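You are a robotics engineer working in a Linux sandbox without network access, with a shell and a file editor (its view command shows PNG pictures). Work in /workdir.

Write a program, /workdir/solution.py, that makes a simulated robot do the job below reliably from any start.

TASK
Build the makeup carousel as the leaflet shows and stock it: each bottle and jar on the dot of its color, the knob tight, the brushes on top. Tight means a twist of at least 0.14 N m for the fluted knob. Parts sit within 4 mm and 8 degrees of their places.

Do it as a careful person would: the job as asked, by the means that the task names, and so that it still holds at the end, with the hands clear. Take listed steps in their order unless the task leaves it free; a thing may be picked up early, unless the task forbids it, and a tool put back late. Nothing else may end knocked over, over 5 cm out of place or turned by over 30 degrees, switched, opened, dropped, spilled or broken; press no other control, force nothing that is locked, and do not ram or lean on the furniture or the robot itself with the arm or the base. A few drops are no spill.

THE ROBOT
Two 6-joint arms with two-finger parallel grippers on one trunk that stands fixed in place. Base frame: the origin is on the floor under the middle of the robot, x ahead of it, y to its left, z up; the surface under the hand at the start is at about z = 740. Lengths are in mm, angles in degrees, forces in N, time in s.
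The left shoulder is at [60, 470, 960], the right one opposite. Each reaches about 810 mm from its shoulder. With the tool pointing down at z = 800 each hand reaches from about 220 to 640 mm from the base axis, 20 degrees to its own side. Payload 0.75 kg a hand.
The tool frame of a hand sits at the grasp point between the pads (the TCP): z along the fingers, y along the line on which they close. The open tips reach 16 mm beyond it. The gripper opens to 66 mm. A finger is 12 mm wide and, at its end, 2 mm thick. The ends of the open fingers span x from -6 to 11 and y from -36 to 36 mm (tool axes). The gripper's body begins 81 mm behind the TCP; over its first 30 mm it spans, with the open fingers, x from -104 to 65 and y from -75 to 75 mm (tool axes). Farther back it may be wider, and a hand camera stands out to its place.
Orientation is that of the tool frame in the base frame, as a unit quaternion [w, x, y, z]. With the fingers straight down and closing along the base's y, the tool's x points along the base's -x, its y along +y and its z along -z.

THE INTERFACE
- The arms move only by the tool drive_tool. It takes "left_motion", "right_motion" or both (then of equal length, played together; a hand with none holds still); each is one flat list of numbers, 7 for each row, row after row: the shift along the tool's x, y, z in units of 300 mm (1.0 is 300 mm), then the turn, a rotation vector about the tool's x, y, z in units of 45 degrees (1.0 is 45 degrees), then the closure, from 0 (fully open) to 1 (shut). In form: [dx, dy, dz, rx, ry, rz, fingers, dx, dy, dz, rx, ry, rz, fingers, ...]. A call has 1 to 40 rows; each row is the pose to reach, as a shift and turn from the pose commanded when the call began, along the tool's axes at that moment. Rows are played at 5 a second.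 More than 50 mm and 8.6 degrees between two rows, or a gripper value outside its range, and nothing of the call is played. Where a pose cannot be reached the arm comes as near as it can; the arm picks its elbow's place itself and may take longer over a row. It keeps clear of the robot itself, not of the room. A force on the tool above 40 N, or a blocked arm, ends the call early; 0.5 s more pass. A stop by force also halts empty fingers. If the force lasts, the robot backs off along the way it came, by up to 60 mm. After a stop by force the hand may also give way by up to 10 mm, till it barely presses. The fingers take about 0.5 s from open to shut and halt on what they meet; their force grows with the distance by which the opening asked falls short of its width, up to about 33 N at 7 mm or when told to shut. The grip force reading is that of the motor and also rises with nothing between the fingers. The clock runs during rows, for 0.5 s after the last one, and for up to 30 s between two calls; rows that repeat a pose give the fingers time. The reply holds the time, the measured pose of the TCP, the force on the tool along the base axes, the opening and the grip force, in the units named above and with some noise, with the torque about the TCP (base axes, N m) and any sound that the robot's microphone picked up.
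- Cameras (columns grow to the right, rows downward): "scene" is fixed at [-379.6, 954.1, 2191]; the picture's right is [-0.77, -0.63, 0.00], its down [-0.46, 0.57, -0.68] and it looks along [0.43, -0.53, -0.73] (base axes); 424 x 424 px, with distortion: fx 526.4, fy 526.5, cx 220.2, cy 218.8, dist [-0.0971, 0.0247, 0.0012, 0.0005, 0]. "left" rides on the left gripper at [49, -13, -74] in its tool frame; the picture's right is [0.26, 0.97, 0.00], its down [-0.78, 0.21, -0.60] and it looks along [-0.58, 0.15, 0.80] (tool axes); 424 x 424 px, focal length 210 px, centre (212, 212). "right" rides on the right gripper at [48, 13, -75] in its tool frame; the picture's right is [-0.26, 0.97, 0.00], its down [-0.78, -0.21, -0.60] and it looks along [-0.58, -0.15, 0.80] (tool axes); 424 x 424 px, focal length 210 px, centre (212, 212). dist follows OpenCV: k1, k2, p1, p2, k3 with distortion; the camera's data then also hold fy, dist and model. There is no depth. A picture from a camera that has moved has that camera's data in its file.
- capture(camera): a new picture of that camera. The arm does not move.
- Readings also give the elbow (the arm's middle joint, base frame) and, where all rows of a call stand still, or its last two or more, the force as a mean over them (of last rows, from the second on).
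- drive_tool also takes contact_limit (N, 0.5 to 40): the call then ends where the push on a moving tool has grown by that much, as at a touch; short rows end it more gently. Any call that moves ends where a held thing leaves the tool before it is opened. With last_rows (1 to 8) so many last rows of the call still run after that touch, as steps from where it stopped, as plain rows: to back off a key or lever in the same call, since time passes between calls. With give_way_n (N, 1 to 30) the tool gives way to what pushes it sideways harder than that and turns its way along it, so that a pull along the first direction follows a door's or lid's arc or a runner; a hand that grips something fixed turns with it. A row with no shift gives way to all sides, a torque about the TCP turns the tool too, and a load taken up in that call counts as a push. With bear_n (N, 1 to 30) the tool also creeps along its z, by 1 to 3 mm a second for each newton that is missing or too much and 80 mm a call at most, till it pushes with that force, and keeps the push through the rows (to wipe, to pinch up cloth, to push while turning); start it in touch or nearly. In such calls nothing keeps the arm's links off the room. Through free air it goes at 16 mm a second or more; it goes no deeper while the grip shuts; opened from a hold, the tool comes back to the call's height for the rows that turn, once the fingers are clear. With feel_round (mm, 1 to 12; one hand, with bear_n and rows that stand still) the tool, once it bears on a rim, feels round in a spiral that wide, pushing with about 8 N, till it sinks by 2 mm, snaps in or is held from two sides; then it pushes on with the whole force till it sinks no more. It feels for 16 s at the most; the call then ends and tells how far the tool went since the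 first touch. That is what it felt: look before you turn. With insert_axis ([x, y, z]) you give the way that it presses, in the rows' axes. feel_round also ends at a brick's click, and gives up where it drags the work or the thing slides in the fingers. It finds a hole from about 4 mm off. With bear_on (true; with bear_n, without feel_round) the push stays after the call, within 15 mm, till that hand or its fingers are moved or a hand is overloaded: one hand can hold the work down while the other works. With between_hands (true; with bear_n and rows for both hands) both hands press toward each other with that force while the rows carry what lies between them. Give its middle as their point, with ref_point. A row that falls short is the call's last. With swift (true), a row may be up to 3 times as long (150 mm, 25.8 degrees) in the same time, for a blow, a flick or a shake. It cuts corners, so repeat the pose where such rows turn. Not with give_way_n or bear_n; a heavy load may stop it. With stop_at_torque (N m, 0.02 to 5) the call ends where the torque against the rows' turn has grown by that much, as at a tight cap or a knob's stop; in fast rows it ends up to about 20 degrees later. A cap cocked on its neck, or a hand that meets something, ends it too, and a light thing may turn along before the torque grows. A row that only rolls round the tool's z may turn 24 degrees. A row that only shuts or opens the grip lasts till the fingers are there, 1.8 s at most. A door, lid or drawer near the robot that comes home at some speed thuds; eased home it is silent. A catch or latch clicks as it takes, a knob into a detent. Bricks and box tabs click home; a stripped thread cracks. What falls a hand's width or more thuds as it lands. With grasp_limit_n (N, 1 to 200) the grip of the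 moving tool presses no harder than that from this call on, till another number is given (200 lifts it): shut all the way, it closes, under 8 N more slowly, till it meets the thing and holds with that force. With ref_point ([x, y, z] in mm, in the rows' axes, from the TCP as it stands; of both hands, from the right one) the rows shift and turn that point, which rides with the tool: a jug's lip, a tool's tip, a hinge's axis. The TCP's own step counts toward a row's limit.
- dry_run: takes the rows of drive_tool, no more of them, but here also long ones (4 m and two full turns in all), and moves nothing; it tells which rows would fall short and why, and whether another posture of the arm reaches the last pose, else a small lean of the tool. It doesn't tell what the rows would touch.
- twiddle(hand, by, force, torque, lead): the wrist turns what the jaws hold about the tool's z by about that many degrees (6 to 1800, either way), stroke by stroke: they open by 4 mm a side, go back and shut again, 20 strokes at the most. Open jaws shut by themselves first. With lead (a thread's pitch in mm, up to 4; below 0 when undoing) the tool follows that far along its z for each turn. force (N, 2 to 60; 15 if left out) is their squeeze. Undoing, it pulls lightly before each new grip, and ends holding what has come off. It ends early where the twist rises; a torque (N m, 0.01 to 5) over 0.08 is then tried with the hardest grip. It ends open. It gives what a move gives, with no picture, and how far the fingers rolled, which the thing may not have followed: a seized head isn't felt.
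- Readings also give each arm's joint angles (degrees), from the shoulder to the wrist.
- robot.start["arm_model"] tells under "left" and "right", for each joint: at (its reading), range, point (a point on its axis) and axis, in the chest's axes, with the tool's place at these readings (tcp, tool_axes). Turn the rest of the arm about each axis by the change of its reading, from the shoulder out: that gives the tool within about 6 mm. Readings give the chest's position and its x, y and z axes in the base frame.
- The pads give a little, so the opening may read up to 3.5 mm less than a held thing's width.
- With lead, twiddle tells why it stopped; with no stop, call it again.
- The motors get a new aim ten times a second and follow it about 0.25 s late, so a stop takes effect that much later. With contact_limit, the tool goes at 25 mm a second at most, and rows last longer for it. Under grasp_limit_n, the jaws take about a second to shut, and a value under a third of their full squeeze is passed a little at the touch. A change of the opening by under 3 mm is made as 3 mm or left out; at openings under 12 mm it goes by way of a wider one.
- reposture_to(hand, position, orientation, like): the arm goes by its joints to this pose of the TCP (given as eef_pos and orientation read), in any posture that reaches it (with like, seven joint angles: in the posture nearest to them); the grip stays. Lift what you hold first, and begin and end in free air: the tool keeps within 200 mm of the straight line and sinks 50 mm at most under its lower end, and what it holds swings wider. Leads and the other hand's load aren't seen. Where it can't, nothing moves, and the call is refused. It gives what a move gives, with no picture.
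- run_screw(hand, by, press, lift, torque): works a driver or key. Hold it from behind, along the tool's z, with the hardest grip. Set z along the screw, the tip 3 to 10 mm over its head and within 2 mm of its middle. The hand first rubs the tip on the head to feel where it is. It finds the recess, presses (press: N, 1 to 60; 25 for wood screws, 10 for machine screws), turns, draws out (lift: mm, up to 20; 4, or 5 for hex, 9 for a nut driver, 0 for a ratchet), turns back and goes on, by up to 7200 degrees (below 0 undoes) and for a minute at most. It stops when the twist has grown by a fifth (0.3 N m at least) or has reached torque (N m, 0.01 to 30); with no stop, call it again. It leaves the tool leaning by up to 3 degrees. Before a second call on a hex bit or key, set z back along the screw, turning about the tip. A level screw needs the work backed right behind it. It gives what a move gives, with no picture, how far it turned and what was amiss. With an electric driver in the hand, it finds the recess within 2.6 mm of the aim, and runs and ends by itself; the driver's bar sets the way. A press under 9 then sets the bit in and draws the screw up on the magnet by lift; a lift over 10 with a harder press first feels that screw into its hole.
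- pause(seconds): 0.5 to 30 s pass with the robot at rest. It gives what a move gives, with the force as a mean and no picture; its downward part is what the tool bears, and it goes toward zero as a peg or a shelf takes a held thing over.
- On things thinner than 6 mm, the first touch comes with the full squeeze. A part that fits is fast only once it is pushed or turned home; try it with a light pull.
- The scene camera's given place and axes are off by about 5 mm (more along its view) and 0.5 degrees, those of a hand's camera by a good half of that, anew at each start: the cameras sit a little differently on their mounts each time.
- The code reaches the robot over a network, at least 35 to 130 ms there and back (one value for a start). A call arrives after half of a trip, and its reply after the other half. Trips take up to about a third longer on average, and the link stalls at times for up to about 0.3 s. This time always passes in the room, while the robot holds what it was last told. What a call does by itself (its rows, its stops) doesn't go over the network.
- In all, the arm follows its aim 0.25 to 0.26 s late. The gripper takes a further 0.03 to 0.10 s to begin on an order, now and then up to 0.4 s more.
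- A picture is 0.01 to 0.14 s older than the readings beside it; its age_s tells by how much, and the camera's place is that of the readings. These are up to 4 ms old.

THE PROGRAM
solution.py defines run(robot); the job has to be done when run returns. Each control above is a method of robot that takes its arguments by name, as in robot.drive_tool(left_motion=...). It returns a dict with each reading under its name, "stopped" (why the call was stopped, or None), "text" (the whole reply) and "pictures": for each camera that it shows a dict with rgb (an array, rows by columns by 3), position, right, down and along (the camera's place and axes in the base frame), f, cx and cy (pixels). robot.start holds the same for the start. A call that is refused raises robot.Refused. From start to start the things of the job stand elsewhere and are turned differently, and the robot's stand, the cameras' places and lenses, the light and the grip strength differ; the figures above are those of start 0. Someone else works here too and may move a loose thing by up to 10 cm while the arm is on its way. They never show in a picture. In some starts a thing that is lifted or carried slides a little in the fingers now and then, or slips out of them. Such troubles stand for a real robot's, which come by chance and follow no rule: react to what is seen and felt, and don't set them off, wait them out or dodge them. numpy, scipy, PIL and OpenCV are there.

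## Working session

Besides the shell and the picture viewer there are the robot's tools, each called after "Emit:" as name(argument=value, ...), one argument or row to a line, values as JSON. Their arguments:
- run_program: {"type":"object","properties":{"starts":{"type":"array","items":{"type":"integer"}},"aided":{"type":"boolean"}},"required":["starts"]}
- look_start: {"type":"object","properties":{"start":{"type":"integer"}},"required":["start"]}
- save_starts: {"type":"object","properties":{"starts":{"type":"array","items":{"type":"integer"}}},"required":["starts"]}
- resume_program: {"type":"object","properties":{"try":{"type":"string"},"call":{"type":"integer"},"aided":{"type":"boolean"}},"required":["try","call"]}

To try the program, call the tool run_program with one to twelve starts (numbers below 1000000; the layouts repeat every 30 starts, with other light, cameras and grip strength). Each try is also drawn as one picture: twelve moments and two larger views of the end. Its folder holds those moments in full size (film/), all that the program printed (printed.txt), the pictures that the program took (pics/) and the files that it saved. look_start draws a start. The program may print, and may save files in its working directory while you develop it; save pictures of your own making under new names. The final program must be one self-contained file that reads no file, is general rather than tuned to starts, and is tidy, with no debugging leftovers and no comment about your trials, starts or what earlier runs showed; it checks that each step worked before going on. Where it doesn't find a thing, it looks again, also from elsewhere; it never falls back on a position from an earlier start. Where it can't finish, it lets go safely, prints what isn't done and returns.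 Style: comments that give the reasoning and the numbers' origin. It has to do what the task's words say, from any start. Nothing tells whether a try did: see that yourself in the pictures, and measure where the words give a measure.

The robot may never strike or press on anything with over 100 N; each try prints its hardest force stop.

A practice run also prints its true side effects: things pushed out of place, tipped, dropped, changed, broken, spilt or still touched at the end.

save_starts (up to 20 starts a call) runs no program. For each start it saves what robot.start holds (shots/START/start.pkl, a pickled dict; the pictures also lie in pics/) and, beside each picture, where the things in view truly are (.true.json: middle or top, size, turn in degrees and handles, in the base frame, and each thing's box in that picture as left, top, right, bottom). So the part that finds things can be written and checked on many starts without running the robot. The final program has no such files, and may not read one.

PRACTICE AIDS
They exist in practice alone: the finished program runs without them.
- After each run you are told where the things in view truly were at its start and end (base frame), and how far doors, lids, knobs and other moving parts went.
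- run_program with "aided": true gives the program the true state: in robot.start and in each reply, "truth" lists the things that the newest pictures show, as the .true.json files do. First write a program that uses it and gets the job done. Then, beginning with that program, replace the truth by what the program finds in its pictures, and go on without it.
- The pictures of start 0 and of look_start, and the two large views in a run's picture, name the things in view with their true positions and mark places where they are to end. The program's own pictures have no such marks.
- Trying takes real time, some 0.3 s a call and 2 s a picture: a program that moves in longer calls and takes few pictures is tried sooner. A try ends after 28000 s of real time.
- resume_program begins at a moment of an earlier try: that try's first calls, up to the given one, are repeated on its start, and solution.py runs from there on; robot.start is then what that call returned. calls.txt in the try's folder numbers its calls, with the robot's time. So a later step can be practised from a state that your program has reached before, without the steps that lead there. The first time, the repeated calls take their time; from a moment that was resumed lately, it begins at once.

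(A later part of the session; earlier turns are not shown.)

```bash
cd /workdir && cat src/k_hands.py
```

```text
# ------------------------------------------------------------------------------- looking

def rest_pose(side):
    return leaning((300, -470 * MIRROR[side], 1080), 0, 0)


# The right hand's views for the survey (x, y, z, yaw, tilt), mirrored for the left one. They
# cover the table between them, and differ in every joint, which the calibration needs.
VIEWS = ((260, -440, 1030, 15, -10), (420, -480, 1090, 105, -20), (480, -500, 1090, 90, -10),
         (400, -500, 1040, -30, 0), (360, -380, 1060, 15, -20), (340, -260, 1030, 15, -20),
         (460, -180, 1060, -60, -10), (360, -60, 1000, 60, -10), (260, -100, 1030, 30, -10))
RESTING = (6, 6, 0.15, 0.1, 0.1, 4)   # spreads of a thing that can only have slid and turned
# Of an outline in its right place, 0.65 and more lies on edges; in a wrong place, under 0.5.
SEEN = 0.56
GLIMPSE = 0.08   # a smaller share of an outline tells nothing


class Eyes:
    """Moves the hand cameras about, and keeps the world model true to their pictures."""

    def __init__(self, robot):
        self.world = World()
        self.arms = left, right = Arm(robot, "left"), Arm(robot, "right")
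        left.mate, right.mate = right, left
        self.planner = Planner(self.world, self.arms)

    def tour(self, arm, aside=0):
        """Pictures of an arm's half of the table, taken from high above anything on it."""
        s, pictures = MIRROR[arm.side], []
        for x, y, z, yaw, tilt in VIEWS:
            T = leaning((x - abs(aside) / 2, y * s, z), (yaw + aside) * s, tilt)
            arm.track(swing(arm.q, arm.reading_for(T)))
            pictures.append(arm.look())
        arm.track(swing(arm.q, arm.reading_for(rest_pose(arm.side))))
        return pictures

    def survey(self, aside):
        """Calibrates both arms and finds the kit, with the views turned aside by some degrees."""
        for arm in self.arms:
            arm.calibration = Calibration(arm.side)
            arm.track(swing(arm.q, arm.reading_for(rest_pose(arm.side))))
        tours = [self.tour(arm, aside) for arm in self.arms]
        own_fingers = [finger_sighting(tour, OPEN) for tour in tours]
        adjust(own_fingers, {})
        pictures = tours[0] + tours[1]
        for p in pictures:
            p.cover_fingers(OPEN)
        sightings, places = colour_sightings(pictures)
        adjust(own_fingers + sightings, places)
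        # The landmarks' edges sharpen the calibration enough to tell the smaller things apart.
        for kinds in (LANDMARKS, KIT):
            missing = self.world.search(kinds, pictures)
            self.world.refine(pictures, own_fingers)
        if missing:
            raise Trouble("not found: " + ", ".join(kind.name for kind in missing))
        self.world.tell_twins_apart(pictures)
        self.world.table = Table(pictures, self.world.things)
        self.world.unpack_rack()

    def park(self, arm):
        if norm(arm.T[:2, 3] - rest_pose(arm.side)[:2, 3]) > 40 or arm.T[2, 3] < 1040:
            arm.track(self.planner.route(arm, rest_pose(arm.side)))

    def travel(self, arm, T):
        if arm.mate.closure < 1:
            self.park(arm.mate)
        arm.track(self.planner.route(arm, T))

    def view(self, arm, point, distance, turned=0):
        """A picture of a point from above."""
        self.travel(arm, self.planner.viewpoint(arm, point, distance, turned))
        arm.open_to(OPEN)
        return arm.look()

    def spot(self, thing, picture, span=3, enough=SEEN):
        """Corrects the place of a thing at rest. Returns whether it is there, or None if it is hidden."""
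        fit = self.world.sight(thing, picture, span, RESTING)
        if fit.visible > GLIMPSE and fit.match < 0.7 and thing.kind in (TURNTABLE, DECK):
            # These turn at a touch, with all that is on them.
            before = thing.local
            self.world.find_turn(thing, [picture], np.arange(-44, 45, 2), 5)
            fit = max(fit, self.world.sight(thing, picture, 5, RESTING), key=evidence)
            thing.local = before
        self.log("spot", thing.name, offset(thing.T, picture.camera @ fit.T)[[0, 1, 2, 5]], round(fit.match, 2), round(fit.visible, 2))
        if fit.visible < GLIMPSE:
            return None
        if fit.match > enough:
            thing.slide(picture.camera @ fit.T)
        return fit.match > enough

    def find_near(self, thing, least):
        """Looks for a thing round its last place, standing or toppled. Returns whether it was found."""
        arm, pictures, found = self.planner.nearer_arm(thing.spot), [], False
        for turned in (0, 70, -70):
            # The last look is a close one, and after a failed try the views are not the same again.
            turned += wrap(137.5 * len(thing.tried)) / 5
            pictures.append(self.view(arm, np.array([*thing.disc[0], TABLE_Z]), 240 if found else 330, turned))
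            # By its outline alone, a squat thing on its head would pass for one that stands.
            if not thing.lies and thing.kind not in SQUAT and self.spot(thing, pictures[-1], 6, 0.7):
                return True
            if len(pictures) > 1:
                found = self.world.locate(thing, pictures, least, lost=True) or found
        return found and any(self.spot(thing, p, 6) for p in self.world.best_views(thing, pictures)[:2])

    def find_again(self, thing):
        """Like find_near, and then all over the table, which leaves fewer things to take it for."""
        if self.find_near(thing, 0.3):
            return True
        for arm in self.arms:
            self.park(arm)
        pictures = self.tour(self.arms[0]) + self.tour(self.arms[1])
        return self.world.locate(thing, pictures, 0.15, lost=True) and self.find_near(thing, 0.2)

    def find_in_rack(self, divider):
        """Looks how a divider stands that may have fallen back. Returns whether it is to be seen."""
        rack = divider.parent
        arm = self.planner.nearer_arm(rack.spot)
        pictures = [self.view(arm, rack.T[:3, 3], 300, turned) for turned in (0, 70)]
        self.spot(rack, pictures[0], 6, 0.45)   # dividers that stand amiss lower its match
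        found = self.world.find_rest(divider, pictures, IN_SLOT + BESIDE_SLOT)
        for other in self.world.riders(rack):   # it may have pushed its neighbours over
            if other is not divider:
                self.world.find_rest(other, pictures, IN_SLOT)
        self.log("lean", found, [offset(t.home.T, t.T @ t.lean).round() for t in self.world.riders(rack)])
        return found if any(self.spot(rack, p, 6) for p in pictures) else self.find_again(rack)

    def gauge(self, arm, thing):
        """Takes out what height error the survey has left, by how big a wide part looks from close
        by. Returns the pictures."""
        pictures = [self.view(arm, thing.T[:3, 3], 220, turned) for turned in (50, -50)]
        fits = [(p, self.world.sight(thing, p, 6, (5, 5, 5, 1, 1, 4))) for p in pictures]
        poses = [p.camera @ fit.T for p, fit in fits if fit.match > SEEN]
        self.log("gauge", arm.side, [(round((p.camera @ f.T)[2, 3] - thing.T[2, 3], 1), round(f.match, 2)) for p, f in fits])
        if poses:
            arm.calibration.sag += np.clip(np.mean([T[2, 3] for T in poses]) - thing.T[2, 3], -4, 4)
        self.spot(thing, pictures[-1], 6)
        return pictures

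    def post(self, arm, seat):
        """A hand sees its own divider edge on. This posts the other hand where it sees its face."""
        helper, guide = arm.mate, seat.guide
        T = self.planner.lookout(helper, arm, seat)
        if T is None:
            return
        self.travel(helper, T)
        helper.open_to(OPEN)
        across, along = helper.look(), arm.look()
        for picture in (across, along):
            self.spot(guide, picture, 4)
        # The arms' calibrations differ by a millimetre or two. What both see takes that out.
        fit, top = self.world.sight(guide, across, 4, (3, 3, 1.5, 0.2, 0.2, 0.5)), UP * seat.entry
        helper.skew = across.skew = (carry(guide.T, top) - carry(across.camera @ fit.T, top)) * (fit.match > SEEN)
        self.log("post", helper.skew, round(fit.match, 2), round(fit.visible, 2))
        if self.see_held(arm, across) is not None:
            self.see_held(arm, along)

    def fit_held(self, arm, picture, spreads, may_slide=True):
        """Corrects how the load lies in the fingers, within spreads in the tool's axes. Returns by
        how much (mm) its foot was off, or None if it is not to be made out."""
        thing, about = arm.held, inverse(arm.held.local) @ pose(PAD)
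        expected, others = inverse(picture.camera) @ thing.T, self.world.in_the_way(thing, picture.camera)
        fit = picture.fit(thing.kind.shape, expected, firmness(spreads, about), others, (6, 4, 3, 2, 1.5, 1.5))
        self.log("held", picture.calibration.side, offset(expected @ about, fit.T @ about), round(fit.match, 2), round(fit.visible, 2))
        if fit.visible < GLIMPSE:
            return 0.0
        # Between flat pads it can slide two ways and swing about the line on which they close.
        for far, good in ((9, 0.72), (21, 0.6)):
            if may_slide and fit.match < good:
                slides = itertools.product(range(-far, far + 1, 3), range(-6, 22, 3), range(-15 - far, 16 + far, 4))
                poses = [thing.T @ about @ nudge((x, 0, z, 0, swung, 0)) @ inverse(about) for x, z, swung in slides]
                if not thing.kind.grip.period:   # held by a round cap, it can also twist
                    poses += [thing.T @ upright(0, 0, 0, by) for by in range(-42, 45, 6)]
                loose = firmness(np.maximum(spreads, (4, 0, 4, 0, 5, 0)), about)
                best = self.world.sight_among(thing, picture, poses, 3, loose)
                self.log("slid?", offset(expected @ about, best.T @ about), round(best.match, 2), round(best.visible, 2))
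                fit = best if best.match > 0.65 and evidence(best) > 1.2 * evidence(fit) else fit
        if fit.match < 0.45:
            return None
        thing.put(picture.camera @ fit.T, arm)
        return norm(offset(expected, fit.T)[:3])

    def see_held(self, arm, picture):
        """Like fit_held, with each camera trusted for what it can tell."""
        if arm.held.kind is not DIVIDER:
            return self.fit_held(arm, picture, (0.7, 0.4, 0.3, 0.5, 1.5, 1.5))
        if picture.calibration is not arm.calibration:
            return self.fit_held(arm, picture, (2, 0.02, 2, 0.02, 3, 0.02))
        return self.fit_held(arm, picture, (0.02, 0.4, 0.02, 0.5, 0.02, 1.5), may_slide=False) or 0.0

    def see_pressing(self, arm, seat):
        """Looks how the load lies while it may press on its seat. Returns the nudge of its lead from
        where that belongs, and by how many degrees the push rocks the carousel."""
        picture, guide, lead = arm.watcher.look(), seat.guide, pose(arm.held.kind.lead)
        self.see_held(arm, picture)
        T = guide.T
        if guide.kind in (TURNTABLE, DECK):
            # It rocks about the edge of the glide ring, by up to 5 degrees.
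            ring = self.world.one(RING)
            pivot = upright(*ring.spot, ring.T[2, 3] + RING.height, heading((seat.T @ lead)[:2, 3] - ring.spot))
            pivot = pivot @ pose((RING.radius, 0, 0))
            poses = [pivot @ nudge((0, 0, 0, 0, rock, 0)) @ inverse(pivot) @ spun(T, yaw)
                     for rock in (0, 2.5, 5) for yaw in (-3, 0, 3)]
            fit = self.world.sight_among(guide, picture, poses, 2, firmness((2, 2, 0.3, 1, 2, 4), inverse(T) @ pivot))
            self.log("rocked", offset(T, picture.camera @ fit.T), round(fit.match, 2), round(fit.visible, 2))
            if fit.visible > GLIMPSE:
                T = picture.camera @ fit.T if fit.match > SEEN else T
        lie = offset(T @ inverse(guide.T) @ seat.T @ lead, arm.held.T @ lead)
        self.log("lie", lie, round(lean_of(T), 1), arm.reply[arm.side + "_force"])
        return lie, lean_of(T)

    def see_seated(self, thing, picture):
        """Whether a picture shows a thing in its seat (True), amiss near it (its pose) or not at all (None)."""
        seat, radius = thing.seat, thing.ball[1]
        if thing.kind is DIVIDER and abs(unit(picture.camera[:3, 3] - thing.ball[0]) @ thing.T[:3, 1]) < 0.25:
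            return None   # edge on
        self.spot(seat.guide, picture)
        fit = self.world.sight(thing, picture, 2, (0.7, 0.7, 4, 0.7, 0.7, 2))
        if fit.match < 0.68 and fit.visible > GLIMPSE:
            leans = np.arange(-3, 4) * min(8, 200 / radius)
            poses = [raised(thing.T, height) @ nudge((0, 0, 0, a, b, c)) for height, a, b, c in itertools.product(
                np.linspace(0, min(seat.entry + 2, 24), 3), leans, leans, leans[::3] if thing.kind.period else [0])]
            amiss = self.world.sight_among(thing, picture, poses, 6, firmness((3, 3, 4, 4, 4, 6)))
            fit = amiss if evidence(amiss) > 1.2 * evidence(fit) else fit
        T = picture.camera @ fit.T
        d = offset(thing.T, T)
        self.log("after", d, round(fit.match, 2), round(fit.visible, 2))
        if fit.match < 0.6 or fit.visible < GLIMPSE:
            return None
        # The turntable is judged by its height alone: it hides the foot, which may have been pushed.
        aside = norm(d[:2]) * (thing.kind is not TURNTABLE)
        return True if aside < 4.5 and d[2] < min(6, seat.entry / 2) and lean_of(T) < 6 else T


# ------------------------------------------------------------------------------ handling

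class Hands(Eyes):
    """Picks things up and sets them down."""

    def confirm(self, thing, picture, span):
        # Seen edge on, a divider hardly shows its place. What it stands in does, if less sharply.
        shown, enough = (thing.parent, 0.45) if thing.kind is DIVIDER else (thing, SEEN)
        # Some views show only faint edges. What was found there time and again needs less proof.
        if not self.spot(shown, picture, span, max(enough - 0.06 * (len(thing.tried) - 1), 0.35)):
            raise Trouble("the %s is not where it was" % thing.name)

    def pick(self, thing, plan):
        arm, width = plan.arm, plan.width
        T = thing.T @ plan.grasp
        thing.tried.append(T)
        depth = thing.depth(T)
        behind = T @ pose((0, 0, max(depth + 50, TRAVEL_Z - T[2, 3] + 17) / T[2, 2]))
        q = arm.calibration.reading_for(behind)
        direct = lean_of(T) > 135 and strain(q) < np.inf and self.planner.clearance(arm, q, OPEN, self.arms) > 8
        if direct:
            self.travel(arm, behind)
            arm.open_to(OPEN)
        self.confirm(thing, arm.look() if direct else self.view(arm, thing.T[:3, 3], 260), 8)
        over = raised(thing.T @ plan.grasp, depth + 12)
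        if direct:
            arm.line(over, 15)
        else:
            self.travel(arm, over)
        self.confirm(thing, arm.look(), 5)
        arm.open_to(plan.opening)
        T = thing.T @ plan.grasp
        over = raised(T, depth + 3)
        if thing.kind is DIVIDER:   # however it leans, the fingers have to straddle its top
            over = over @ pose(carry(inverse(over) @ thing.T @ thing.lean, UP * DIVIDER.height) * (0, 1, 0))
        arm.line(over, 15)
        arm.line(T, 8)
        arm.settle(T, PAD, (1.2, 1.2, 1.3, 2, 2, 2), 4)
        arm.shut()
        self.log("grip", arm.gap, offset(T, arm.T))
        if not max(width - 4, 1.2) < arm.gap < width + 2:
            arm.open_to(plan.opening)
            raise Trouble("the fingers missed the " + thing.name)
        # The fingers have centred it between them, and squared it up if it has flat sides.
        miss = carry(inverse(arm.T) @ T, PAD) - PAD
        thing.origin = None if thing.parent else Seat(None, thing.T, 360)
        thing.parent, thing.local = arm, pose(miss * (1, 0, 1)) @ inverse(plan.grasp)
        arm.held, arm.width, thing.tried, thing.lean = thing, width, [], np.eye(4)

    def at(self, arm, seat, height):
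        """The tool's pose that holds its load so far above a seat."""
        return raised(seat.T @ inverse(arm.held.local), height)

    def height(self, arm, seat):
        return arm.held.T[2, 3] - seat.T[2, 3]

    def aim(self, arm, seat):
        """Looks at the load and at its seat. Returns by how much the load had slid, or None."""
        picture = arm.watcher.look()
        slid = self.see_held(arm, picture)
        if seat.guide and self.spot(seat.guide, picture, 4) is False and seat.guide.parent is None:
            raise Trouble("the %s is not where it was" % seat.guide.name)
        return slid

    def bring(self, arm, seat):
        """Brings the load over a seat and looks at both. Returns the seat, turned to suit the arm."""
        for _ in range(3):
            turned = self.planner.best_turn(arm, seat)
            if turned is None:
                raise Trouble("the %s cannot be set down the way it lies in the fingers" % arm.held.name)
            self.travel(arm, self.at(arm, turned, seat.entry + 25))
            if grooved(arm.held, seat):
                self.post(arm, turned)
            slid = self.aim(arm, seat)
            if slid is None and seat.host:
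                raise Trouble("the %s does not lie in the fingers as it should" % arm.held.name)
            if slid is None or slid < 6:
                break
        return turned

    def enter(self, arm, seat):
        """Gets the load started in its seat. The joints scatter by about as much as the seats
        forgive, so it may land on the rim: then it is lifted and tried again, a little aside."""
        thing, hover = arm.held, seat.entry + 3
        for attempt in range(14):
            # The golden angle spreads the later tries evenly round the aim.
            aside = turn(2, 137.5 * attempt)[:, 0] * seat.play / 2 * np.sqrt(max(attempt - 2, 0))
            if grooved(thing, seat):   # the groove is 7 mm deep, and the column's top is in the way behind it
                aside += min(1.5 + 0.5 * attempt, 3) * seat.T[:3, 0]
            arm.line(shifted(self.at(arm, seat, hover), aside), 8)
            if attempt:
                self.aim(arm, seat)
            over = shifted(self.at(arm, seat, hover), aside)
            arm.settle(over, carry(thing.local, thing.kind.lead), (0.8, 0.8, 2, 1.5, 1.5, 2), 3)
            for push in (0, 4):
                goal = max(seat.entry - seat.chamfer - 2.5, -1.5) - push
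                arm.line(raised(over, goal - hover), 4, free=False)
                lie, rock = self.see_pressing(arm, seat)
                if askew(lie, seat):
                    break
                if lie[2] < seat.inside:
                    return
                if lie[2] > seat.entry - 2 or rock > 2.5:
                    break
            hover = np.clip(lie[2] + 3, hover, seat.entry + 10)   # clear of what it has met
        raise Trouble("the %s does not go into its place" % thing.name)

    def lower(self, arm, seat):
        """Lowers the load until the seat bears it. Where it sticks, it is eased, and turned a little."""
        for stalls, wiggle in enumerate((0, 0, 1.2, -1.2, 2.4, -2.4, 0)):
            if stalls:
                stuck = self.height(arm, seat)
                arm.line(self.at(arm, seat, np.clip(seat.inside - 2, stuck + 3, stuck + 10)), 6, free=False)
                self.realign(arm, seat)
            height, before = self.height(arm, seat), np.inf
            while 1.5 < height < before - 4:
                before, goal = height, max(height - 10, -2.1)
                T = spun(self.at(arm, seat, goal), wiggle, carry(seat.T, arm.held.kind.lead))
                arm.line(T, 5, free=False)
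                height = self.height(arm, seat)
                self.log("lowered", round(goal), offset(seat.T, arm.held.T), arm.reply[arm.side + "_force"])
            if height < 3.5 or (seat.host is None and stalls):
                break
        arm.relax()

    def realign(self, arm, seat):
        """Looks again, part way down, and lines a divider up with its grooves."""
        self.aim(arm, seat)
        if grooved(arm.held, seat):
            T = self.at(arm, seat, self.height(arm, seat))
            arm.settle(T, carry(arm.held.local, DIVIDER.lead), (1.5, 1.5, 4, 2, 2, 0.8), 2)

    def release(self, arm, T, parent=None):
        """Lets go of the load, which is then at T, and rises clear of it."""
        thing, arm.held = arm.held, None
        thing.put(T, parent)
        arm.open_to(max(arm.width, thing.kind.grip.width) + 9)   # a brush's head is wider than its handle
        arm.line(raised(arm.T, max(thing.depth(arm.T), 0) + 21), 12)

    def set_down(self, arm, seat):
        """Sets the load on the table."""
        seat = self.bring(arm, seat)
        arm.line(self.at(arm, seat, 6), 10)
        self.lower(arm, seat)
        self.release(arm, pose((*arm.held.spot, seat.T[2, 3]), seat.T[:3, :3]))

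    def insert(self, arm, seat):
        """Puts the load into a seat. Returns the seat, as it was turned."""
        seat = self.bring(arm, seat)
        try:
            self.enter(arm, seat)
            if grooved(arm.held, seat):
                # Sliding down the column, it can turn the carousel, and would then miss its second
                # groove, which is 15 mm high.
                self.lower(arm, seat._replace(local=raised(seat.local, 23)))
                self.realign(arm, seat)
            self.lower(arm, seat)
            lie, _ = self.see_pressing(arm, seat)
            # What sticks in the last part of the way drops home as the fingers open.
            if lie[2] > min(seat.inside, 10) or (lie[2] > 3.5 and askew(lie, seat)):
                raise Trouble("the %s sticks" % arm.held.name)
        except Trouble:
            if arm.grips:
                raise
            # It has left the fingers right over its seat. The check will show where it went.
        self.release(arm, seat.T, seat.host)
        return seat


def grooved(thing, seat):
    """Whether a thing is a divider on its way into the carousel."""
    return thing.kind is DIVIDER and seat.host is not None and seat.host.kind is TURNTABLE


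def askew(lie, seat):
    """Whether a part lies too far aside or leans too much to be in its seat. The taller that is, the
    more an error of a degree or two in the carousel's lean adds to the measure."""
    return norm(lie[:2]) > 4 + seat.entry / 35 or norm(lie[3:5]) > 7
```

```bash
cd /workdir && cat src/j_plan.py
```

```text
# ------------------------------------------------------------------------------- planning

TRAVEL_Z = TABLE_Z + 145   # over the tallest loose thing, wherever someone may have put it
BRACE_GAP = 18
TILTS = (0, 10, 20, 28, 36, 44, 50, 53, 56, -12, -24)
TOPPLED_TILTS = (40, 50, 60, 75, 90, 105, 120, 135, 145)   # from the part's axis, like TILTS

# A way to move a thing: the arm, the tool's pose in the thing's frame, how wide the thing is
# there, and how far the fingers open to take it.
Plan = collections.namedtuple("Plan", "cost arm grasp width opening")


def leaning(position, yaw, tilt):
    """A tool that points down, and tilt degrees toward yaw. Its camera is on the opposite side."""
    return pose(position, turn(2, yaw) @ turn(1, -tilt) @ POINTING_DOWN)


def facing(point, yaw, tilt, distance):
    """A leaning tool whose camera sees a point from some distance, a little short of the fingertips."""
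    return leaning(point, yaw, tilt) @ pose(np.array([0.33, 0, -0.94]) * distance + (-48, 0, 75))


def turns(period):
    return range(0, 360, period or 15)


def moved_balls(T, balls):
    return np.c_[carry(T, balls[:, :3]), balls[:, 3]]


def room_between(these, those):
    """The least distance between two sets of balls, in space or in a plane."""
    return (np.linalg.norm(these[:, None, :-1] - those[:, :-1], axis=-1) - these[:, -1:] - those[:, -1]).min()


def within_reach(side, T):
    """The pose T, drawn toward the shoulder as far as the arm needs."""
    wrist = T[:3, 3] - T[:3, 2] * HAND - SHOULDER[side]
    excess = norm(wrist[:2]) - np.sqrt(max(590 ** 2 - wrist[2] ** 2, 0))
    return shifted(T, -max(excess, 0) * unit(wrist * (1, 1, 0)))


class Planner:
    """Chooses grasps and ways that the arms can reach and that touch nothing."""

    def __init__(self, world, arms):
        self.world, self.arms = world, arms
        self.keep_clear = []   # discs (spot, radius) on which nothing is to be parked

    def nearer_arm(self, spot):
        return min(self.arms, key=lambda arm: norm(spot - SHOULDER[arm.side][:2]))

    def clearance(self, arm, q, gap, apart=(), load=None):
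        """The room round an arm in a posture, and round its load (kind, pose in the tool's frame).
        apart lists the things and arms that don't count."""
        balls = arm.balls(q, gap)
        # The fingertips may come close to the table top; the rest of the hand may not.
        body = balls[balls[:, 3] > 0]
        least = min((body[:, 2] - body[:, 3]).min() - TABLE_Z, balls[:, 2].min() - TABLE_Z + 10)
        # The robot keeps clear of itself by its readings, not by where the hand truly is.
        least = min(least, room_to_stand(moved_balls(chain(arm.side, q)[0], hand_balls(arm.side, round(gap)))))
        if load:
            balls = np.vstack([balls, moved_balls(arm.calibration.tool(q) @ load[1], load[0].balls)])
        for other in self.arms:
            if other is not arm and other not in apart:
                least = min(least, room_between(balls, other.balls(other.q, other.gap)) - 10)
        return min(least, self.world.clearance(balls, apart))

    def posture_cost(self, arm, T, lift, mass):
        """How awkward it is for an arm to come straight down to T from lift mm above."""
        if lean_of(T) < 118 or abs(T[2, 1]) > 0.5:   # the hand, or one of its fingers, would lie too low
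            return np.inf
        postures = [arm.calibration.reading_for(raised(T, by)) for by in (0, lift)]
        cost = sum(strain(q) for q in postures) + (T[2, 1] / 0.25) ** 2
        return cost if cost < np.inf and gravity_load(arm.side, postures[0], mass)[1] < SHOULDER_LIMIT else np.inf

    def crowding(self, arm, T, gap, apart, least=2.5):
        """How close the hand comes to other things on its way down to T, as a cost."""
        room = min(self.clearance(arm, arm.reading_for(raised(T, by)), gap, [*apart, *self.arms]) for by in (3, 18, 35))
        return np.inf if room < least else 3 * max(0, 1 - room / 14) ** 2

    def lift_over(self, seat):
        return max(TRAVEL_Z - seat.T[2, 3], seat.entry + 25, 35)

    def grasps(self, arm, thing, seat):
        """The tool's poses, in a standing thing's frame, in which an arm might hold it: (cost, pose, width)."""
        grip = thing.kind.grip
        tilts = [tilt for tilt in TILTS if tilt >= grip.tilt - 24 or seat.host is None]
        for point, yaw, tilt in itertools.product(grip.points, turns(grip.period), tilts):
            if not grip.period:   # one of the turns is to point straight away from the shoulder
                yaw += heading(carry(thing.T, point)[:2] - SHOULDER[arm.side][:2]) - yaw_of(thing.T)
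            # A tool that leans backward hides the seat from its camera. A deep grip is the safer.
            cost = (max(tilt, 0) / 40) ** 2 + (min(tilt - grip.tilt * bool(seat.host), 0) / 18) ** 2 + 2 * (tilt > 45)
            cost += 0.1 * (point[2] - grip.points[0][2])
            # At the very end of the reach, the fingers' last millimetres have to do.
            yield cost, leaning(point, yaw, tilt) @ pose(-PAD - UP * 4 * (tilt > 45)), grip.width

    def toppled_grasps(self, arm, thing):
        """The same for a thing that has fallen over. A tool that slants toward its foot can then also
        hold it upright. Where it is round, the tool may lean sideways, with a shallower grip."""
        kind, down = thing.kind, heading(-thing.T[2, :2])
        for cost, z, period in ((0, kind.grip.points[0][2], kind.grip.period), (0.5, BELLY[kind], kind.period)):
            sideways = range(0, 360, 20) if thing.inverted else (0,) if period else (0, -20, 20)
            for aside, tilt, way in itertools.product(sideways, TOPPLED_TILTS, (1, -1)):
                grasp = leaning((0, 0, z), down + aside + 90 - 90 * way, tilt * way)
                grasp = grasp @ pose(-PAD - UP * 3 * bool(aside or thing.inverted))
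                if lean_of(thing.T @ grasp) > 118:
                    width = kind.width(grasp) if cost else kind.grip.width
                    hand = moved_balls(grasp, hand_balls(arm.side, round(width) + 3))
                    if (kind.shape.distance(hand[:, :3]) - hand[:, 3]).min() > 0:
                        yield cost, grasp, width

    def plan(self, thing, seat, lift=None):
        """The cheapest way to take a thing to a seat, or None. With lift, it only rises so far."""
        options, known, mass = [], {}, thing.kind.mass
        spare = 13 if thing.kind is DIVIDER else 16 if thing.lies else 22

        def cached(function, arm, T, *more):
            key = (function, arm, *np.round(T[:3].ravel(), 2), more[0])
            if key not in known:
                known[key] = function(arm, T, *more)
            return known[key]

        for arm in self.arms:
            for cost, grasp, width in self.toppled_grasps(arm, thing) if thing.lies else self.grasps(arm, thing, seat):
                T = thing.T @ grasp
                cost += sum(3 * np.exp(-(norm(offset(T, tried)) / 22) ** 2) for tried in thing.tried)
                cost += self.posture_cost(arm, T, lift or max(TRAVEL_Z - thing.T[2, 3], 35), mass)
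                if thing.kind is FOOT:   # it is best pushed with a pad, not dragged by their friction
                    cost += 1.5 - 1.5 * abs(T[:2, 1] @ unit(seat.T[:2, 3] - thing.spot))
                if cost < np.inf:
                    for end in (seat.turned(by).T @ grasp for by in turns(seat.period)):
                        total = cost + 1.5 * cached(self.posture_cost, arm, end, lift or self.lift_over(seat), mass)
                        if total < np.inf:
                            options.append((Plan(total, arm, grasp, width, min(OPEN, width + spare)), T, end))
        best = None
        for plan, T, end in sorted(options, key=lambda option: option[0].cost):
            if best and plan.cost >= best.cost:
                break
            cost = plan.cost + cached(self.crowding, plan.arm, T, plan.opening, [thing])
            if cost < (best.cost if best else np.inf):
                cost += cached(self.crowding, plan.arm, end, plan.width + 9, [thing])
                if cost < (best.cost if best else np.inf):
                    best = plan._replace(cost=cost)
        return best

    def best_turn(self, arm, seat, lift=None):
        """The seat, turned so that the arm best brings what it holds there; None if it can't."""
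        thing, offers = arm.held, []
        for by in turns(seat.period):
            turned = seat.turned(by)
            T = turned.T @ inverse(thing.local)
            cost = 1.5 * self.posture_cost(arm, T, lift or self.lift_over(seat), arm.mass)
            if cost < np.inf:   # the grip's own error may use up the plan's margin
                offers.append((cost + self.crowding(arm, T, arm.width + 9, [thing], least=0), turned))
        cost, turned = min(offers, key=lambda offer: offer[0], default=(np.inf, None))
        return turned if cost < np.inf else None

    def viewpoint(self, arm, point, distance, turned):
        """A pose from which an arm's camera sees a point from above, some distance away. The hand
        is turned by about so many degrees from pointing away from its shoulder."""
        outward, offers = heading(point[:2] - SHOULDER[arm.side][:2]), []
        for yaw, tilt, farther in itertools.product(range(-180, 180, 30), (-20, -5, 10, 25), (0, 50)):
            T = facing(point, yaw, tilt, distance + farther)
            T = raised(T, max(0, TRAVEL_Z + 20 - T[2, 3]))
            cost = (wrap(yaw - turned - outward) / 60) ** 2 + (tilt / 30) ** 2 + farther / 25
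            offers.append((cost + strain(arm.calibration.reading_for(T)), T))
        for cost, T in sorted(offers, key=lambda offer: offer[0]):
            if cost < np.inf and self.clearance(arm, arm.reading_for(T), OPEN, self.arms) > 15:
                return T
        return within_reach(arm.side, leaning((*point[:2], TRAVEL_Z + 110), outward, 30))

    def lookout(self, helper, arm, seat):
        """A pose from which a helper sees the face of the divider that an arm holds over a seat, all
        the way down, or None."""
        swept = np.vstack([arm.balls(arm.reading_for(raised(arm.T, -by)), arm.gap) for by in (0, 60, 120)])
        point, offers = carry(seat.T, (-10, 0, 105)), []
        for yaw, tilt, distance in itertools.product(turns(0), (20, 35, 50), (230, 280, 330)):
            T, edge_on = facing(point, yaw, tilt, distance), np.cos(np.radians(yaw - yaw_of(seat.T))) ** 2
            if edge_on < 0.7:
                cost = 3 * edge_on + ((tilt - 35) / 20) ** 2 + distance / 80
                offers.append((cost + strain(helper.calibration.reading_for(T)), T))
        for cost, T in sorted(offers, key=lambda offer: offer[0]):
            if cost < np.inf:
                q = helper.reading_for(T)
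                if self.clearance(helper, q, OPEN) > 25 and room_between(helper.balls(q, OPEN), swept) > 35:
                    return T
        return None

    def brace(self, arm):
        """How an arm can pinch the outer end of a divider, clear of a hand that turns the knob:
        the divider and the tool's pose in its frame."""
        def profile(balls):
            return np.c_[np.linalg.norm(balls[:, :2], axis=1), balls[:, 2:]]

        on_knob = raised(self.world.one(DECK).T, DECK_FLOOR + 29) @ leaning((0, 0, 0), 0, 0) @ pose(-PAD)
        swept, offers = hand_balls(arm.side, 40), []
        for divider, tilt in itertools.product(self.world.all(DIVIDER), range(10, 55, 5)):
            grasp = leaning((36, 0, 42), 0, -tilt) @ pose(-PAD)
            postures = [arm.calibration.reading_for(divider.T @ grasp @ pose((0, 0, -back))) for back in (0, 35, 70)]
            cost = sum(strain(q) for q in postures)
            if cost < np.inf:
                room = min(self.clearance(arm, q, BRACE_GAP, [divider, *self.arms]) for q in postures)
                balls = moved_balls(inverse(on_knob), arm.balls(postures[0], BRACE_GAP))
                spare = room_between(profile(balls), profile(swept))
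                if room > 3 and spare > 8:
                    offers.append((cost + 10 / room + 30 / spare, divider, grasp))
        if not offers:
            raise Trouble("the %s hand cannot hold the carousel" % arm.side)
        return min(offers, key=lambda offer: offer[0])[1:]

    def route(self, arm, goal):
        """Readings that take an arm, with what it holds, up, over everything and down to a pose."""
        load = arm.held and (arm.held.kind, arm.held.local)
        lowest = hand_balls(arm.side, round(arm.gap))
        lowest = np.vstack([lowest, moved_balls(load[1], load[0].balls)]) if load else lowest

        def room(q):
            return self.clearance(arm, q, arm.gap, [arm.held], load)

        def over(T, height):
            balls = moved_balls(T, lowest)
            return within_reach(arm.side, raised(T, max(0, height - (balls[:, 2] - balls[:, 3]).min())))

        offers = []
        for height, inward in itertools.product(TRAVEL_Z + np.array([0, 30, 60, 95, 130]), (0, 60, 120)):
            a, b = over(arm.T, height), over(goal, height)
            across = swing(arm.reading_for(a), arm.reading_for(b))
            if inward:   # a swing bulges away from the shoulder; this draws its middle in
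                middle = arm.calibration.tool((across[0] + across[-1]) / 2)
                drawn = shifted(middle, inward * unit((SHOULDER[arm.side] - middle[:3, 3]) * (1, 1, 0)))
                drawn = arm.calibration.reading_for(drawn)
                if strain(drawn) == np.inf:
                    continue
                bend = np.sin(np.pi * eased(len(across)))
                across = list(across + np.outer(bend, drawn - (across[0] + across[-1]) / 2))
            readings = across
            if norm(offset(arm.T, a)) > 4:
                readings = arm.straight(arm.T, a, 30) + readings
            if norm(offset(b, goal)) > 0.1:
                readings = readings + arm.straight(b, goal, 30)
            between = [(p + q) / 2 for p, q in zip(across, across[1:])]
            offers.append((min(room(q) for q in across + between), readings))
            if offers[-1][0] > 14:
                break
        least, readings = max(offers, key=lambda offer: offer[0])
        if least < 4:
            raise Trouble("no free way for the %s arm" % arm.side)
        return readings

    def parking(self, thing, mover, taker, avoid=()):
        """Seats on the bare table, the best first, that one arm reaches and another reaches with ease."""
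        spots = np.mgrid[220:660:15.0, -640:640:15.0].reshape(2, -1).T
        discs = [t.disc for t in self.world.loose() if t is not thing] + [*self.keep_clear, *avoid]
        room = np.min([np.linalg.norm(spots - at, axis=1) - radius for at, radius in discs], 0)
        room = np.minimum(room, self.world.table.room(spots) + 15) - thing.kind.radius
        spots, room = spots[room > 28], room[room > 28]
        costs = np.maximum(0, 1 - room / 70) * 3 + np.linalg.norm(spots - thing.spot, axis=1) / 400
        # Next to a wall, the hand has no room to turn.
        costs += np.maximum(0, 1 - self.world.table.read(self.world.table.open, spots) / 170) * 10
        for arm, far in ((mover, 620), (taker, 530)):
            reach = np.linalg.norm(spots - SHOULDER[arm.side][:2], axis=1)
            costs += (np.maximum(0, reach - far) ** 2 + np.maximum(0, 280 - reach) ** 2) / 45 ** 2
        seats = []
        for spot in spots[np.argsort(costs)]:
            if all(norm(spot - seat.T[:2, 3]) > 40 for seat in seats) and len(seats) < 10:
                seats.append(Seat(None, upright(*spot, TABLE_Z)))
        return seats

    def stowage(self, thing, seat=None, avoid=()):
        """A plan and a parking place, off the discs to avoid, where a thing then stands; or None.
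        With a seat, an arm has to be able to take it on from there to that."""
        mover = self.nearer_arm(thing.spot)
        for taker in self.arms[::-1] if seat else [mover]:
            for parking in self.parking(thing, mover, taker, avoid):
                plan = self.plan(thing, parking)
                with thing.supposed(parking.T):
                    if plan and (not seat or self.plan(thing, seat)):
                        return plan, parking
        return None

    def relaying(self, thing):
        """Like stowage, for a toppled thing that cannot be stood up from where it is: it is laid
        on its side in the open, with its foot pointing away from an arm or across that arm's way."""
        mover, flat = self.nearer_arm(thing.spot), thing.T
        if thing.inverted:
            flat = raised(TOPPLED[thing.kind][0][1][0], TABLE_Z)
        middle = carry(flat, UP * thing.kind.height / 2) * (1, 1, 0)
        for parking, across in itertools.product(self.parking(thing, mover, mover), (90, -90, 180)):
            at = parking.T[:3, 3] * (1, 1, 0)
            across += heading(at - SHOULDER[mover.side]) - heading(flat[:2, 2])
            parking = Seat(None, shifted(spun(flat, across, middle), at - middle), 360 * bool(thing.kind.period))
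            plan = self.plan(thing, parking)
            with thing.supposed(parking.T):
                if plan and self.stowage(thing):
                    return plan, parking
        return None

    def site(self):
        """Where to build: a spot that both arms reach well and that few things have to leave.
        Returns it and these things, and keeps the foot's way there clear from now on."""
        foot, offers = self.world.one(FOOT), []
        for spot in [foot.spot, *np.mgrid[310:480:10.0, -160:100:10.0].reshape(2, -1).T]:
            left, right = (norm(spot - SHOULDER[side][:2]) for side in ("left", "right"))
            # The right arm sets most parts and needs to point straight down over the middle.
            cost = (max(0, right - 520) / 22) ** 2 + (max(0, left - 580) / 35) ** 2
            if spot[0] < 310 or right > 545 or cost > 25 or self.world.table.room(spot) < FOOT.radius - 5:
                continue
            lane = np.linspace(foot.spot, spot, 12)
            blockers = []
            for t in self.world.loose():
                beside_lane = np.linalg.norm(lane - t.spot, axis=1).min() - t.kind.radius - FOOT.radius
                beside_rim = norm(spot - t.spot) - t.kind.radius - TURNTABLE.radius
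                # The ring and the turntable are gone by the time the carousel is wide. The knob
                # and the brushes are taken from beside it when it is tall.
                needed = -np.inf if t.kind in (RING, TURNTABLE) else 45 if t.kind in (KNOB, BRUSH) else 22
                if t is not foot and (beside_lane < 8 + t.kind.height / 8 or beside_rim < needed):
                    blockers.append(t)
                    cost += {EMPTY_RACK: np.inf, TURNTABLE: 6, DECK: 3}.get(t.kind, 1)
            discs = [(at, FOOT.radius) for at in lane] + [(spot, TURNTABLE.radius + 25)]
            offers.append((cost + norm(spot - foot.spot) / 300, spot, discs, blockers))
        cost, *choice = min(offers, key=lambda offer: offer[0], default=(np.inf,))
        if cost == np.inf:
            raise Trouble("no room for the carousel within reach of both arms")
        spot, self.keep_clear, blockers = choice
        return spot, blockers
```

```bash
cd /workdir && cat src/i_world.py
```

```text
# ------------------------------------------------------------------------- the world model

class Thing:
    """A part and where it is: on the table, on another thing, or in a hand (its parent)."""

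    def __init__(self, kind, T, parent=None):
        self.kind = kind
        self.seat = None   # where it has been built in
        self.home = None   # for a part that cannot stand by itself: where it can be put back
        self.lean = np.eye(4)   # how it leans there, off the pose T in which the fingers will have it
        self.origin = None   # where on the table it was last taken from
        self.tried = []    # the tool's poses in which it could not be taken
        self.put(T, parent)

    def put(self, T, parent=None):
        self.parent = parent
        self.local = T if parent is None else inverse(parent.T) @ T

    @contextlib.contextmanager
    def supposed(self, T):
        """For planning ahead: meanwhile it is taken to be at T."""
        before = self.parent, self.local
        self.put(T)
        yield
        self.parent, self.local = before

    def slide(self, T):
        """Moves it toward a pose as far as it goes by sliding and turning on what it rests on."""
        level = unturned(self.T)
        d = offset(self.T @ level, T @ level)
        self.put(shifted(spun(self.T, d[5]), (*d[:2], 0)), self.parent)

    @property
    def name(self):
        return self.kind.name

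    @property
    def T(self):
        return self.local if self.parent is None else self.parent.T @ self.local

    @property
    def spot(self):
        return self.T[:2, 3]

    @property
    def lies(self):
        return lean_of(self.T) > 45

    @property
    def inverted(self):
        return lean_of(self.T) > 135

    @property
    def ball(self):
        """The middle and the radius of a ball that holds it."""
        return carry(self.T, UP * self.kind.height / 2), np.hypot(self.kind.radius, self.kind.height / 2)

    @property
    def disc(self):
        """The middle and the radius of the patch of table that it takes up."""
        middle, radius = self.ball
        return middle[:2], radius if self.lies else self.kind.radius

    def depth(self, T):
        """How far the fingertips of a tool at T reach below its top."""
        return carry(self.T, self.kind.balls[:, :3])[:, 2].max() - carry(T, PAD)[2] + 9


class Seat(collections.namedtuple("Seat", "host local period entry guide play chamfer",
                                  defaults=(0, 0.0, None, 1.3, 6.5))):
    """A place where a part is to go: its pose on a host (None for the table), after what turn the
    part fits again (0: any), how far above the seat it first touches, the thing to aim by, from
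    how far aside the part still finds its way in, and how deep it may sink on a miss."""

    @property
    def T(self):
        return self.local if self.host is None else self.host.T @ self.local

    @property
    def inside(self):
        """Below this height, the part is past the chamfers."""
        return self.entry - min(self.chamfer, self.entry / 2)

    def turned(self, degrees):
        return self._replace(local=self.local @ upright(0, 0, 0, degrees))


class Table:
    """Where the table top is bare, as two pictures at least show, and where something tall stands."""
    CELL = 5.0
    CORNER = np.array([100.0, -850.0])

    def __init__(self, pictures, things):
        cells = np.moveaxis(np.mgrid[:170, :340], 0, -1) * self.CELL + self.CORNER
        votes = np.zeros(cells.shape[:2], int)
        for p in pictures:
            points = carry(inverse(p.camera), np.insert(cells, 2, TABLE_Z, axis=-1))
            pixels = p.project(points)
            shown = p.shows(pixels) & (points[..., 2] > 50)
            u, v = np.moveaxis(np.rint(pixels).astype(int) * shown[..., None], -1, 0)
            votes += shown & (likeness(p.tints[v, u], "table") > 0.5)
        known = np.any([np.linalg.norm(cells - t.spot, axis=-1) < t.kind.radius + 12 for t in things], 0)
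        speck = np.ones((3, 3), np.uint8)
        other = cv2.morphologyEx((~known & (votes < 2)).astype(np.uint8), cv2.MORPH_OPEN, speck)
        # Toward the robot the table just ends. Elsewhere the leaflet or a wall stands in the way.
        tall = (~known & (votes < 1) & ((cells[..., 0] > 480) | (cells[..., 1] < -560))).astype(np.uint8)
        tall = cv2.morphologyEx(tall, cv2.MORPH_OPEN, np.ones((7, 7), np.uint8))
        self.bare, self.open = (cv2.distanceTransform(1 - m, cv2.DIST_L2, 5) * self.CELL for m in (other, tall))

    def read(self, layer, points):
        i = np.clip(np.rint((points[..., :2] - self.CORNER) / self.CELL).astype(int), 0, np.array(layer.shape) - 1)
        return layer[i[..., 0], i[..., 1]]

    def room(self, spots):
        """How far the table reaches round each spot."""
        return self.read(self.bare, spots)

    def distance(self, points):
        """How far points are from the walls and the leaflet, which is 270 mm high."""
        apart = self.read(self.open, points)
        return np.where(points[:, 1] < -560, apart, np.maximum(apart, points[:, 2] - 1020))


def room_to_stand(balls):
    """How far balls are from the robot's plate, and from the wide foot and the tower of each arm.
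    The sizes are those at which dry_run finds the way barred."""
    x, y, z, radius = balls.T
    off_axis = np.hypot(x - 60, np.abs(y) - 470)
    parts = ((x - 172, z - 835), (off_axis - 109, z - 895), (off_axis - 76, z - 1020))
    return (np.max(parts, 1) - radius).min()


class World:
    """All that is known of the things on the table."""

    def __init__(self):
        self.things = []
        self.table = None

    def loose(self):
        return [t for t in self.things if t.parent is None]

    def clearance(self, balls, apart=(), enough=30.0):
        """The least distance between balls and anything but the table top and the things apart."""
        least = min(enough, room_to_stand(balls), (self.table.distance(balls[:, :3]) - balls[:, 3]).min())
        for thing in self.things:
            if thing not in apart:
                middle, radius = thing.ball
                near = balls[np.linalg.norm(balls[:, :3] - middle, axis=1) - balls[:, 3] < radius + least]
                if len(near):
                    gaps = thing.kind.shape.distance(carry(inverse(thing.T @ thing.lean), near[:, :3])) - near[:, 3]
                    least = min(least, gaps.min())
        return least

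    def one(self, kind):
        return self.all(kind)[0]

    def all(self, kind):
        return [t for t in self.things if t.kind is kind]

    def riders(self, thing):
        return [t for t in self.things if t.parent is thing]

    def shape(self, thing):
        """What a thing is looked for by. The rack is mostly hidden by its dividers, so they count
        too. So does the turntable's column, which is much nearer to a camera above."""
        if thing.kind is EMPTY_RACK:
            return rack_shape([t.local @ t.lean for t in self.riders(thing)])
        if any(t.kind is COLUMN and t.seat for t in self.riders(thing)):
            return thing.kind.shape.joined(COLUMN.shape, FLOOR)
        return thing.kind.shape

    def in_the_way(self, thing, camera):
        """The shapes, with their poses in the camera's frame, that may hide some of a thing."""
        def cone(t):
            middle, radius = t.ball
            ray = middle - camera[:3, 3]
            return unit(ray), np.arcsin(min(1.0, radius / norm(ray)))

        (way, width), back = cone(thing), inverse(camera)
        return [(t.kind.shape, back @ t.T) for t in self.things
                if t is not thing and not (t.parent is thing and thing.kind is EMPTY_RACK)
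                and np.arccos(np.clip(cone(t)[0] @ way, -1, 1)) < cone(t)[1] + width]

    def best_views(self, thing, pictures):
        weights = [thing.kind.colour_score(p, thing.spot[None], 2)[1][0] for p in pictures]
        return [pictures[i] for i in np.argsort(weights)[::-1] if weights[i] > 0.1]

    def find_turn(self, thing, pictures, turns, span, pivot=None):
        """Gives a thing the one of some turns at which its edges best agree with the pictures."""
        poses = [spun(thing.T, by, pivot) for by in turns]
        if pictures and len(poses) > 1:
            shape = self.shape(thing)
            scores = [[score for score, _ in p.search(shape, inverse(p.camera) @ poses, span)] for p in pictures]
            thing.put(poses[np.sum(scores, 0).argmax()], thing.parent)

    def find_rest(self, divider, pictures, rests):
        """Gives a divider the one of some rests that the pictures show. Returns whether they show any."""
        poses, scores = [divider.home.T @ rest @ lean for rest, lean in rests], 0
        for p in pictures:
            results = p.search(DIVIDER.shape, inverse(p.camera) @ poses, 1, self.in_the_way(divider, p.camera))
            scores += np.array([score for score, _ in results]) / len(pictures)
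        scores[0] *= 1.1   # in doubt, it stands as it should
        if scores.max() < 7.5:   # of 12 at the most; its neighbours' edges alone give up to 7
            return False
        rest, divider.lean = rests[scores.argmax()]
        divider.put(divider.home.T @ rest, divider.parent)
        return True

    def sight(self, thing, picture, span, spreads=(6, 6, 6, 2, 2, 5)):
        """Fits a thing to a picture, up to span pixels from where it is expected. The spreads of
        its pose hold in the base's axes."""
        shape, others = self.shape(thing), self.in_the_way(thing, picture.camera)
        expected = inverse(picture.camera) @ thing.T
        (_, start), = picture.search(shape, [expected], span, others)
        return picture.fit(shape, expected, firmness(spreads, unturned(thing.T)), others, start=start)

    def sight_among(self, thing, picture, poses, span, prior):
        """The best fit of a thing near any of many poses."""
        shape, others = self.shape(thing), self.in_the_way(thing, picture.camera)
        poses = inverse(picture.camera) @ poses
        results = picture.search(shape, poses, span, others)
        best = np.argsort([-score for score, _ in results])[:6]
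        return max((picture.fit(shape, poses[i], prior, others, start=results[i][1]) for i in best), key=evidence)

    def locate(self, thing, pictures, least=0.2, lost=False):
        """Puts a thing where the pictures best show one on the table, if they do so with the least
        merit. Returns whether they do. One that is lost may also have toppled."""
        kind, before, offers = thing.kind, thing.T, []
        others = [t for t in self.things if thing not in (t, t.parent)]
        taken = [(t.disc[0], t.kind.radius) for t in others if t.T[2, 3] < TABLE_Z + 30]
        if lost:   # a gold cap must not pass for the knob, nor the leaflet for the column
            pictures = [p.without(others) for p in pictures]
        ways = [(kind, [np.eye(4)])] + TOPPLED.get(kind, []) * lost + [(RACK, QUARTERS)] * (kind is EMPTY_RACK)
        for finder, rests in ways:
            turns = np.arange(0, max(kind.period, 1) if finder is kind else 90, min(6, 300 / kind.radius))
            spots = [(score, spot) for score, spot in finder.likely_spots(pictures, taken, 5, before[:2, 3])
                     if not lost or self.table.room(spot) > 12]
            for (score, spot), rest in itertools.product(spots, rests):
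                if score > max(0.25, 0.6 * spots[0][0]):
                    thing.put(upright(*spot, TABLE_Z) @ rest)
                    views = self.best_views(thing, pictures)[:3]
                    self.find_turn(thing, views[:2], turns, finder.doubt, (*spot, 0))
                    fits = [self.sight(thing, p, finder.doubt) for p in views]
                    merit = score * np.mean([fit.match for fit in fits] or [0]) ** 2
                    if merit < least:
                        continue
                    if lost:
                        thing.slide(views[0].camera @ fits[0].T)
                    if lost and kind in TOPPLED:
                        # Its edges alone hardly tell one end from the other. Its silhouette and its
                        # paints do, and that it cannot lie within a neighbour.
                        merit *= np.mean([p.patch_match(kind, f.T) ** 2 * p.paint_match(kind, f.T)
                                          for p, f in zip(views, fits)])
                        merit *= np.clip(1.3 + self.clearance(moved_balls(thing.T, kind.balls), [thing]) / 10, 0.1, 1)
                    offers.append((merit, thing.T))
        thing.put(max(offers, key=lambda offer: offer[0], default=(0, before))[1])
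        return bool(offers)

    def search(self, kinds, pictures):
        """Starts anew, with a thing of each kind that the pictures show. Returns the kinds that they don't."""
        earlier, self.things, missing = {t.kind: t.T for t in self.things}, [], []
        for kind in kinds:
            thing = Thing(kind, earlier.get(kind, np.eye(4)))
            if self.locate(thing, pictures):
                self.things.append(thing)
            else:
                missing.append(kind)
        return missing

    def colour_at(self, thing, points, pictures, solid=-1):
        """The tint at some points that lie on a thing, or within one of its solids."""
        seen = []
        for p in pictures:
            T = inverse(p.camera) @ thing.T
            pixels = p.project(carry(T, points))
            shown = p.shows(pixels) & (carry(T, points)[:, 2] > 30)
            shown &= thing.kind.shape.cast(points, inverse(T)[:3, 3], -0.4)[0] == solid
            for shape, where in self.in_the_way(thing, p.camera):
                shown &= shape.cast(carry(inverse(where) @ T, points), inverse(where)[:3, 3], -0.4)[0] < 0
            u, v = np.rint(pixels[shown]).astype(int).T
            seen += list(p.tints[v, u])
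        if not seen:
            raise Trouble("a colour of the %s is not to be seen" % thing.name)
        return np.median(seen, 0)

    def dot_colour(self, at, pictures):
        return self.colour_at(self.one(TURNTABLE), np.c_[polygon(6, at), np.full(24, FLOOR + 0.5)], pictures)

    def body_colour(self, thing, pictures):
        heights = np.linspace(0.2, 0.6, 4) * thing.kind.height
        points = np.vstack([np.c_[polygon(0.55 * thing.kind.radius), np.full(24, z)] for z in heights])
        return self.colour_at(thing, points, self.best_views(thing, pictures), 0)

    def tell_twins_apart(self, pictures):
        """Taken alone, a tan bottle in the shade is like a brown one in the light. Their difference is surer."""
        for kinds in TWINS:
            twins = [self.one(kind) for kind in kinds]
            for kind, thing in zip(kinds, by_paint(kinds, twins, [self.body_colour(t, pictures) for t in twins])):
                thing.kind = kind

    def refine(self, pictures, own_fingers):
        """Fits the calibrations and the places of the things to the edges in all pictures."""
        views = {t: self.best_views(t, pictures) for t in self.things}
        for rough in (True, False):
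            sightings = [Sighting(p.calibration, p.q, t, self.sight(t, p, t.kind.doubt if rough else 1))
                         for t in views for p in views[t]]
            places = {t: t.T for t in self.things}
            adjust(own_fingers + [s for s in sightings if s.fit.match > 0.55], places)
            for thing, T in places.items():
                thing.put(upright(*T[:2, 3], TABLE_Z, yaw_of(T)))

    def unpack_rack(self):
        """From now on, the dividers are things of their own."""
        rack = self.one(RACK)
        rack.kind = EMPTY_RACK
        for slot in RACK_SLOTS:
            self.things.append(Thing(DIVIDER, rack.T @ slot, rack))
            self.things[-1].home = Seat(rack, slot, 360, 16, rack)
```

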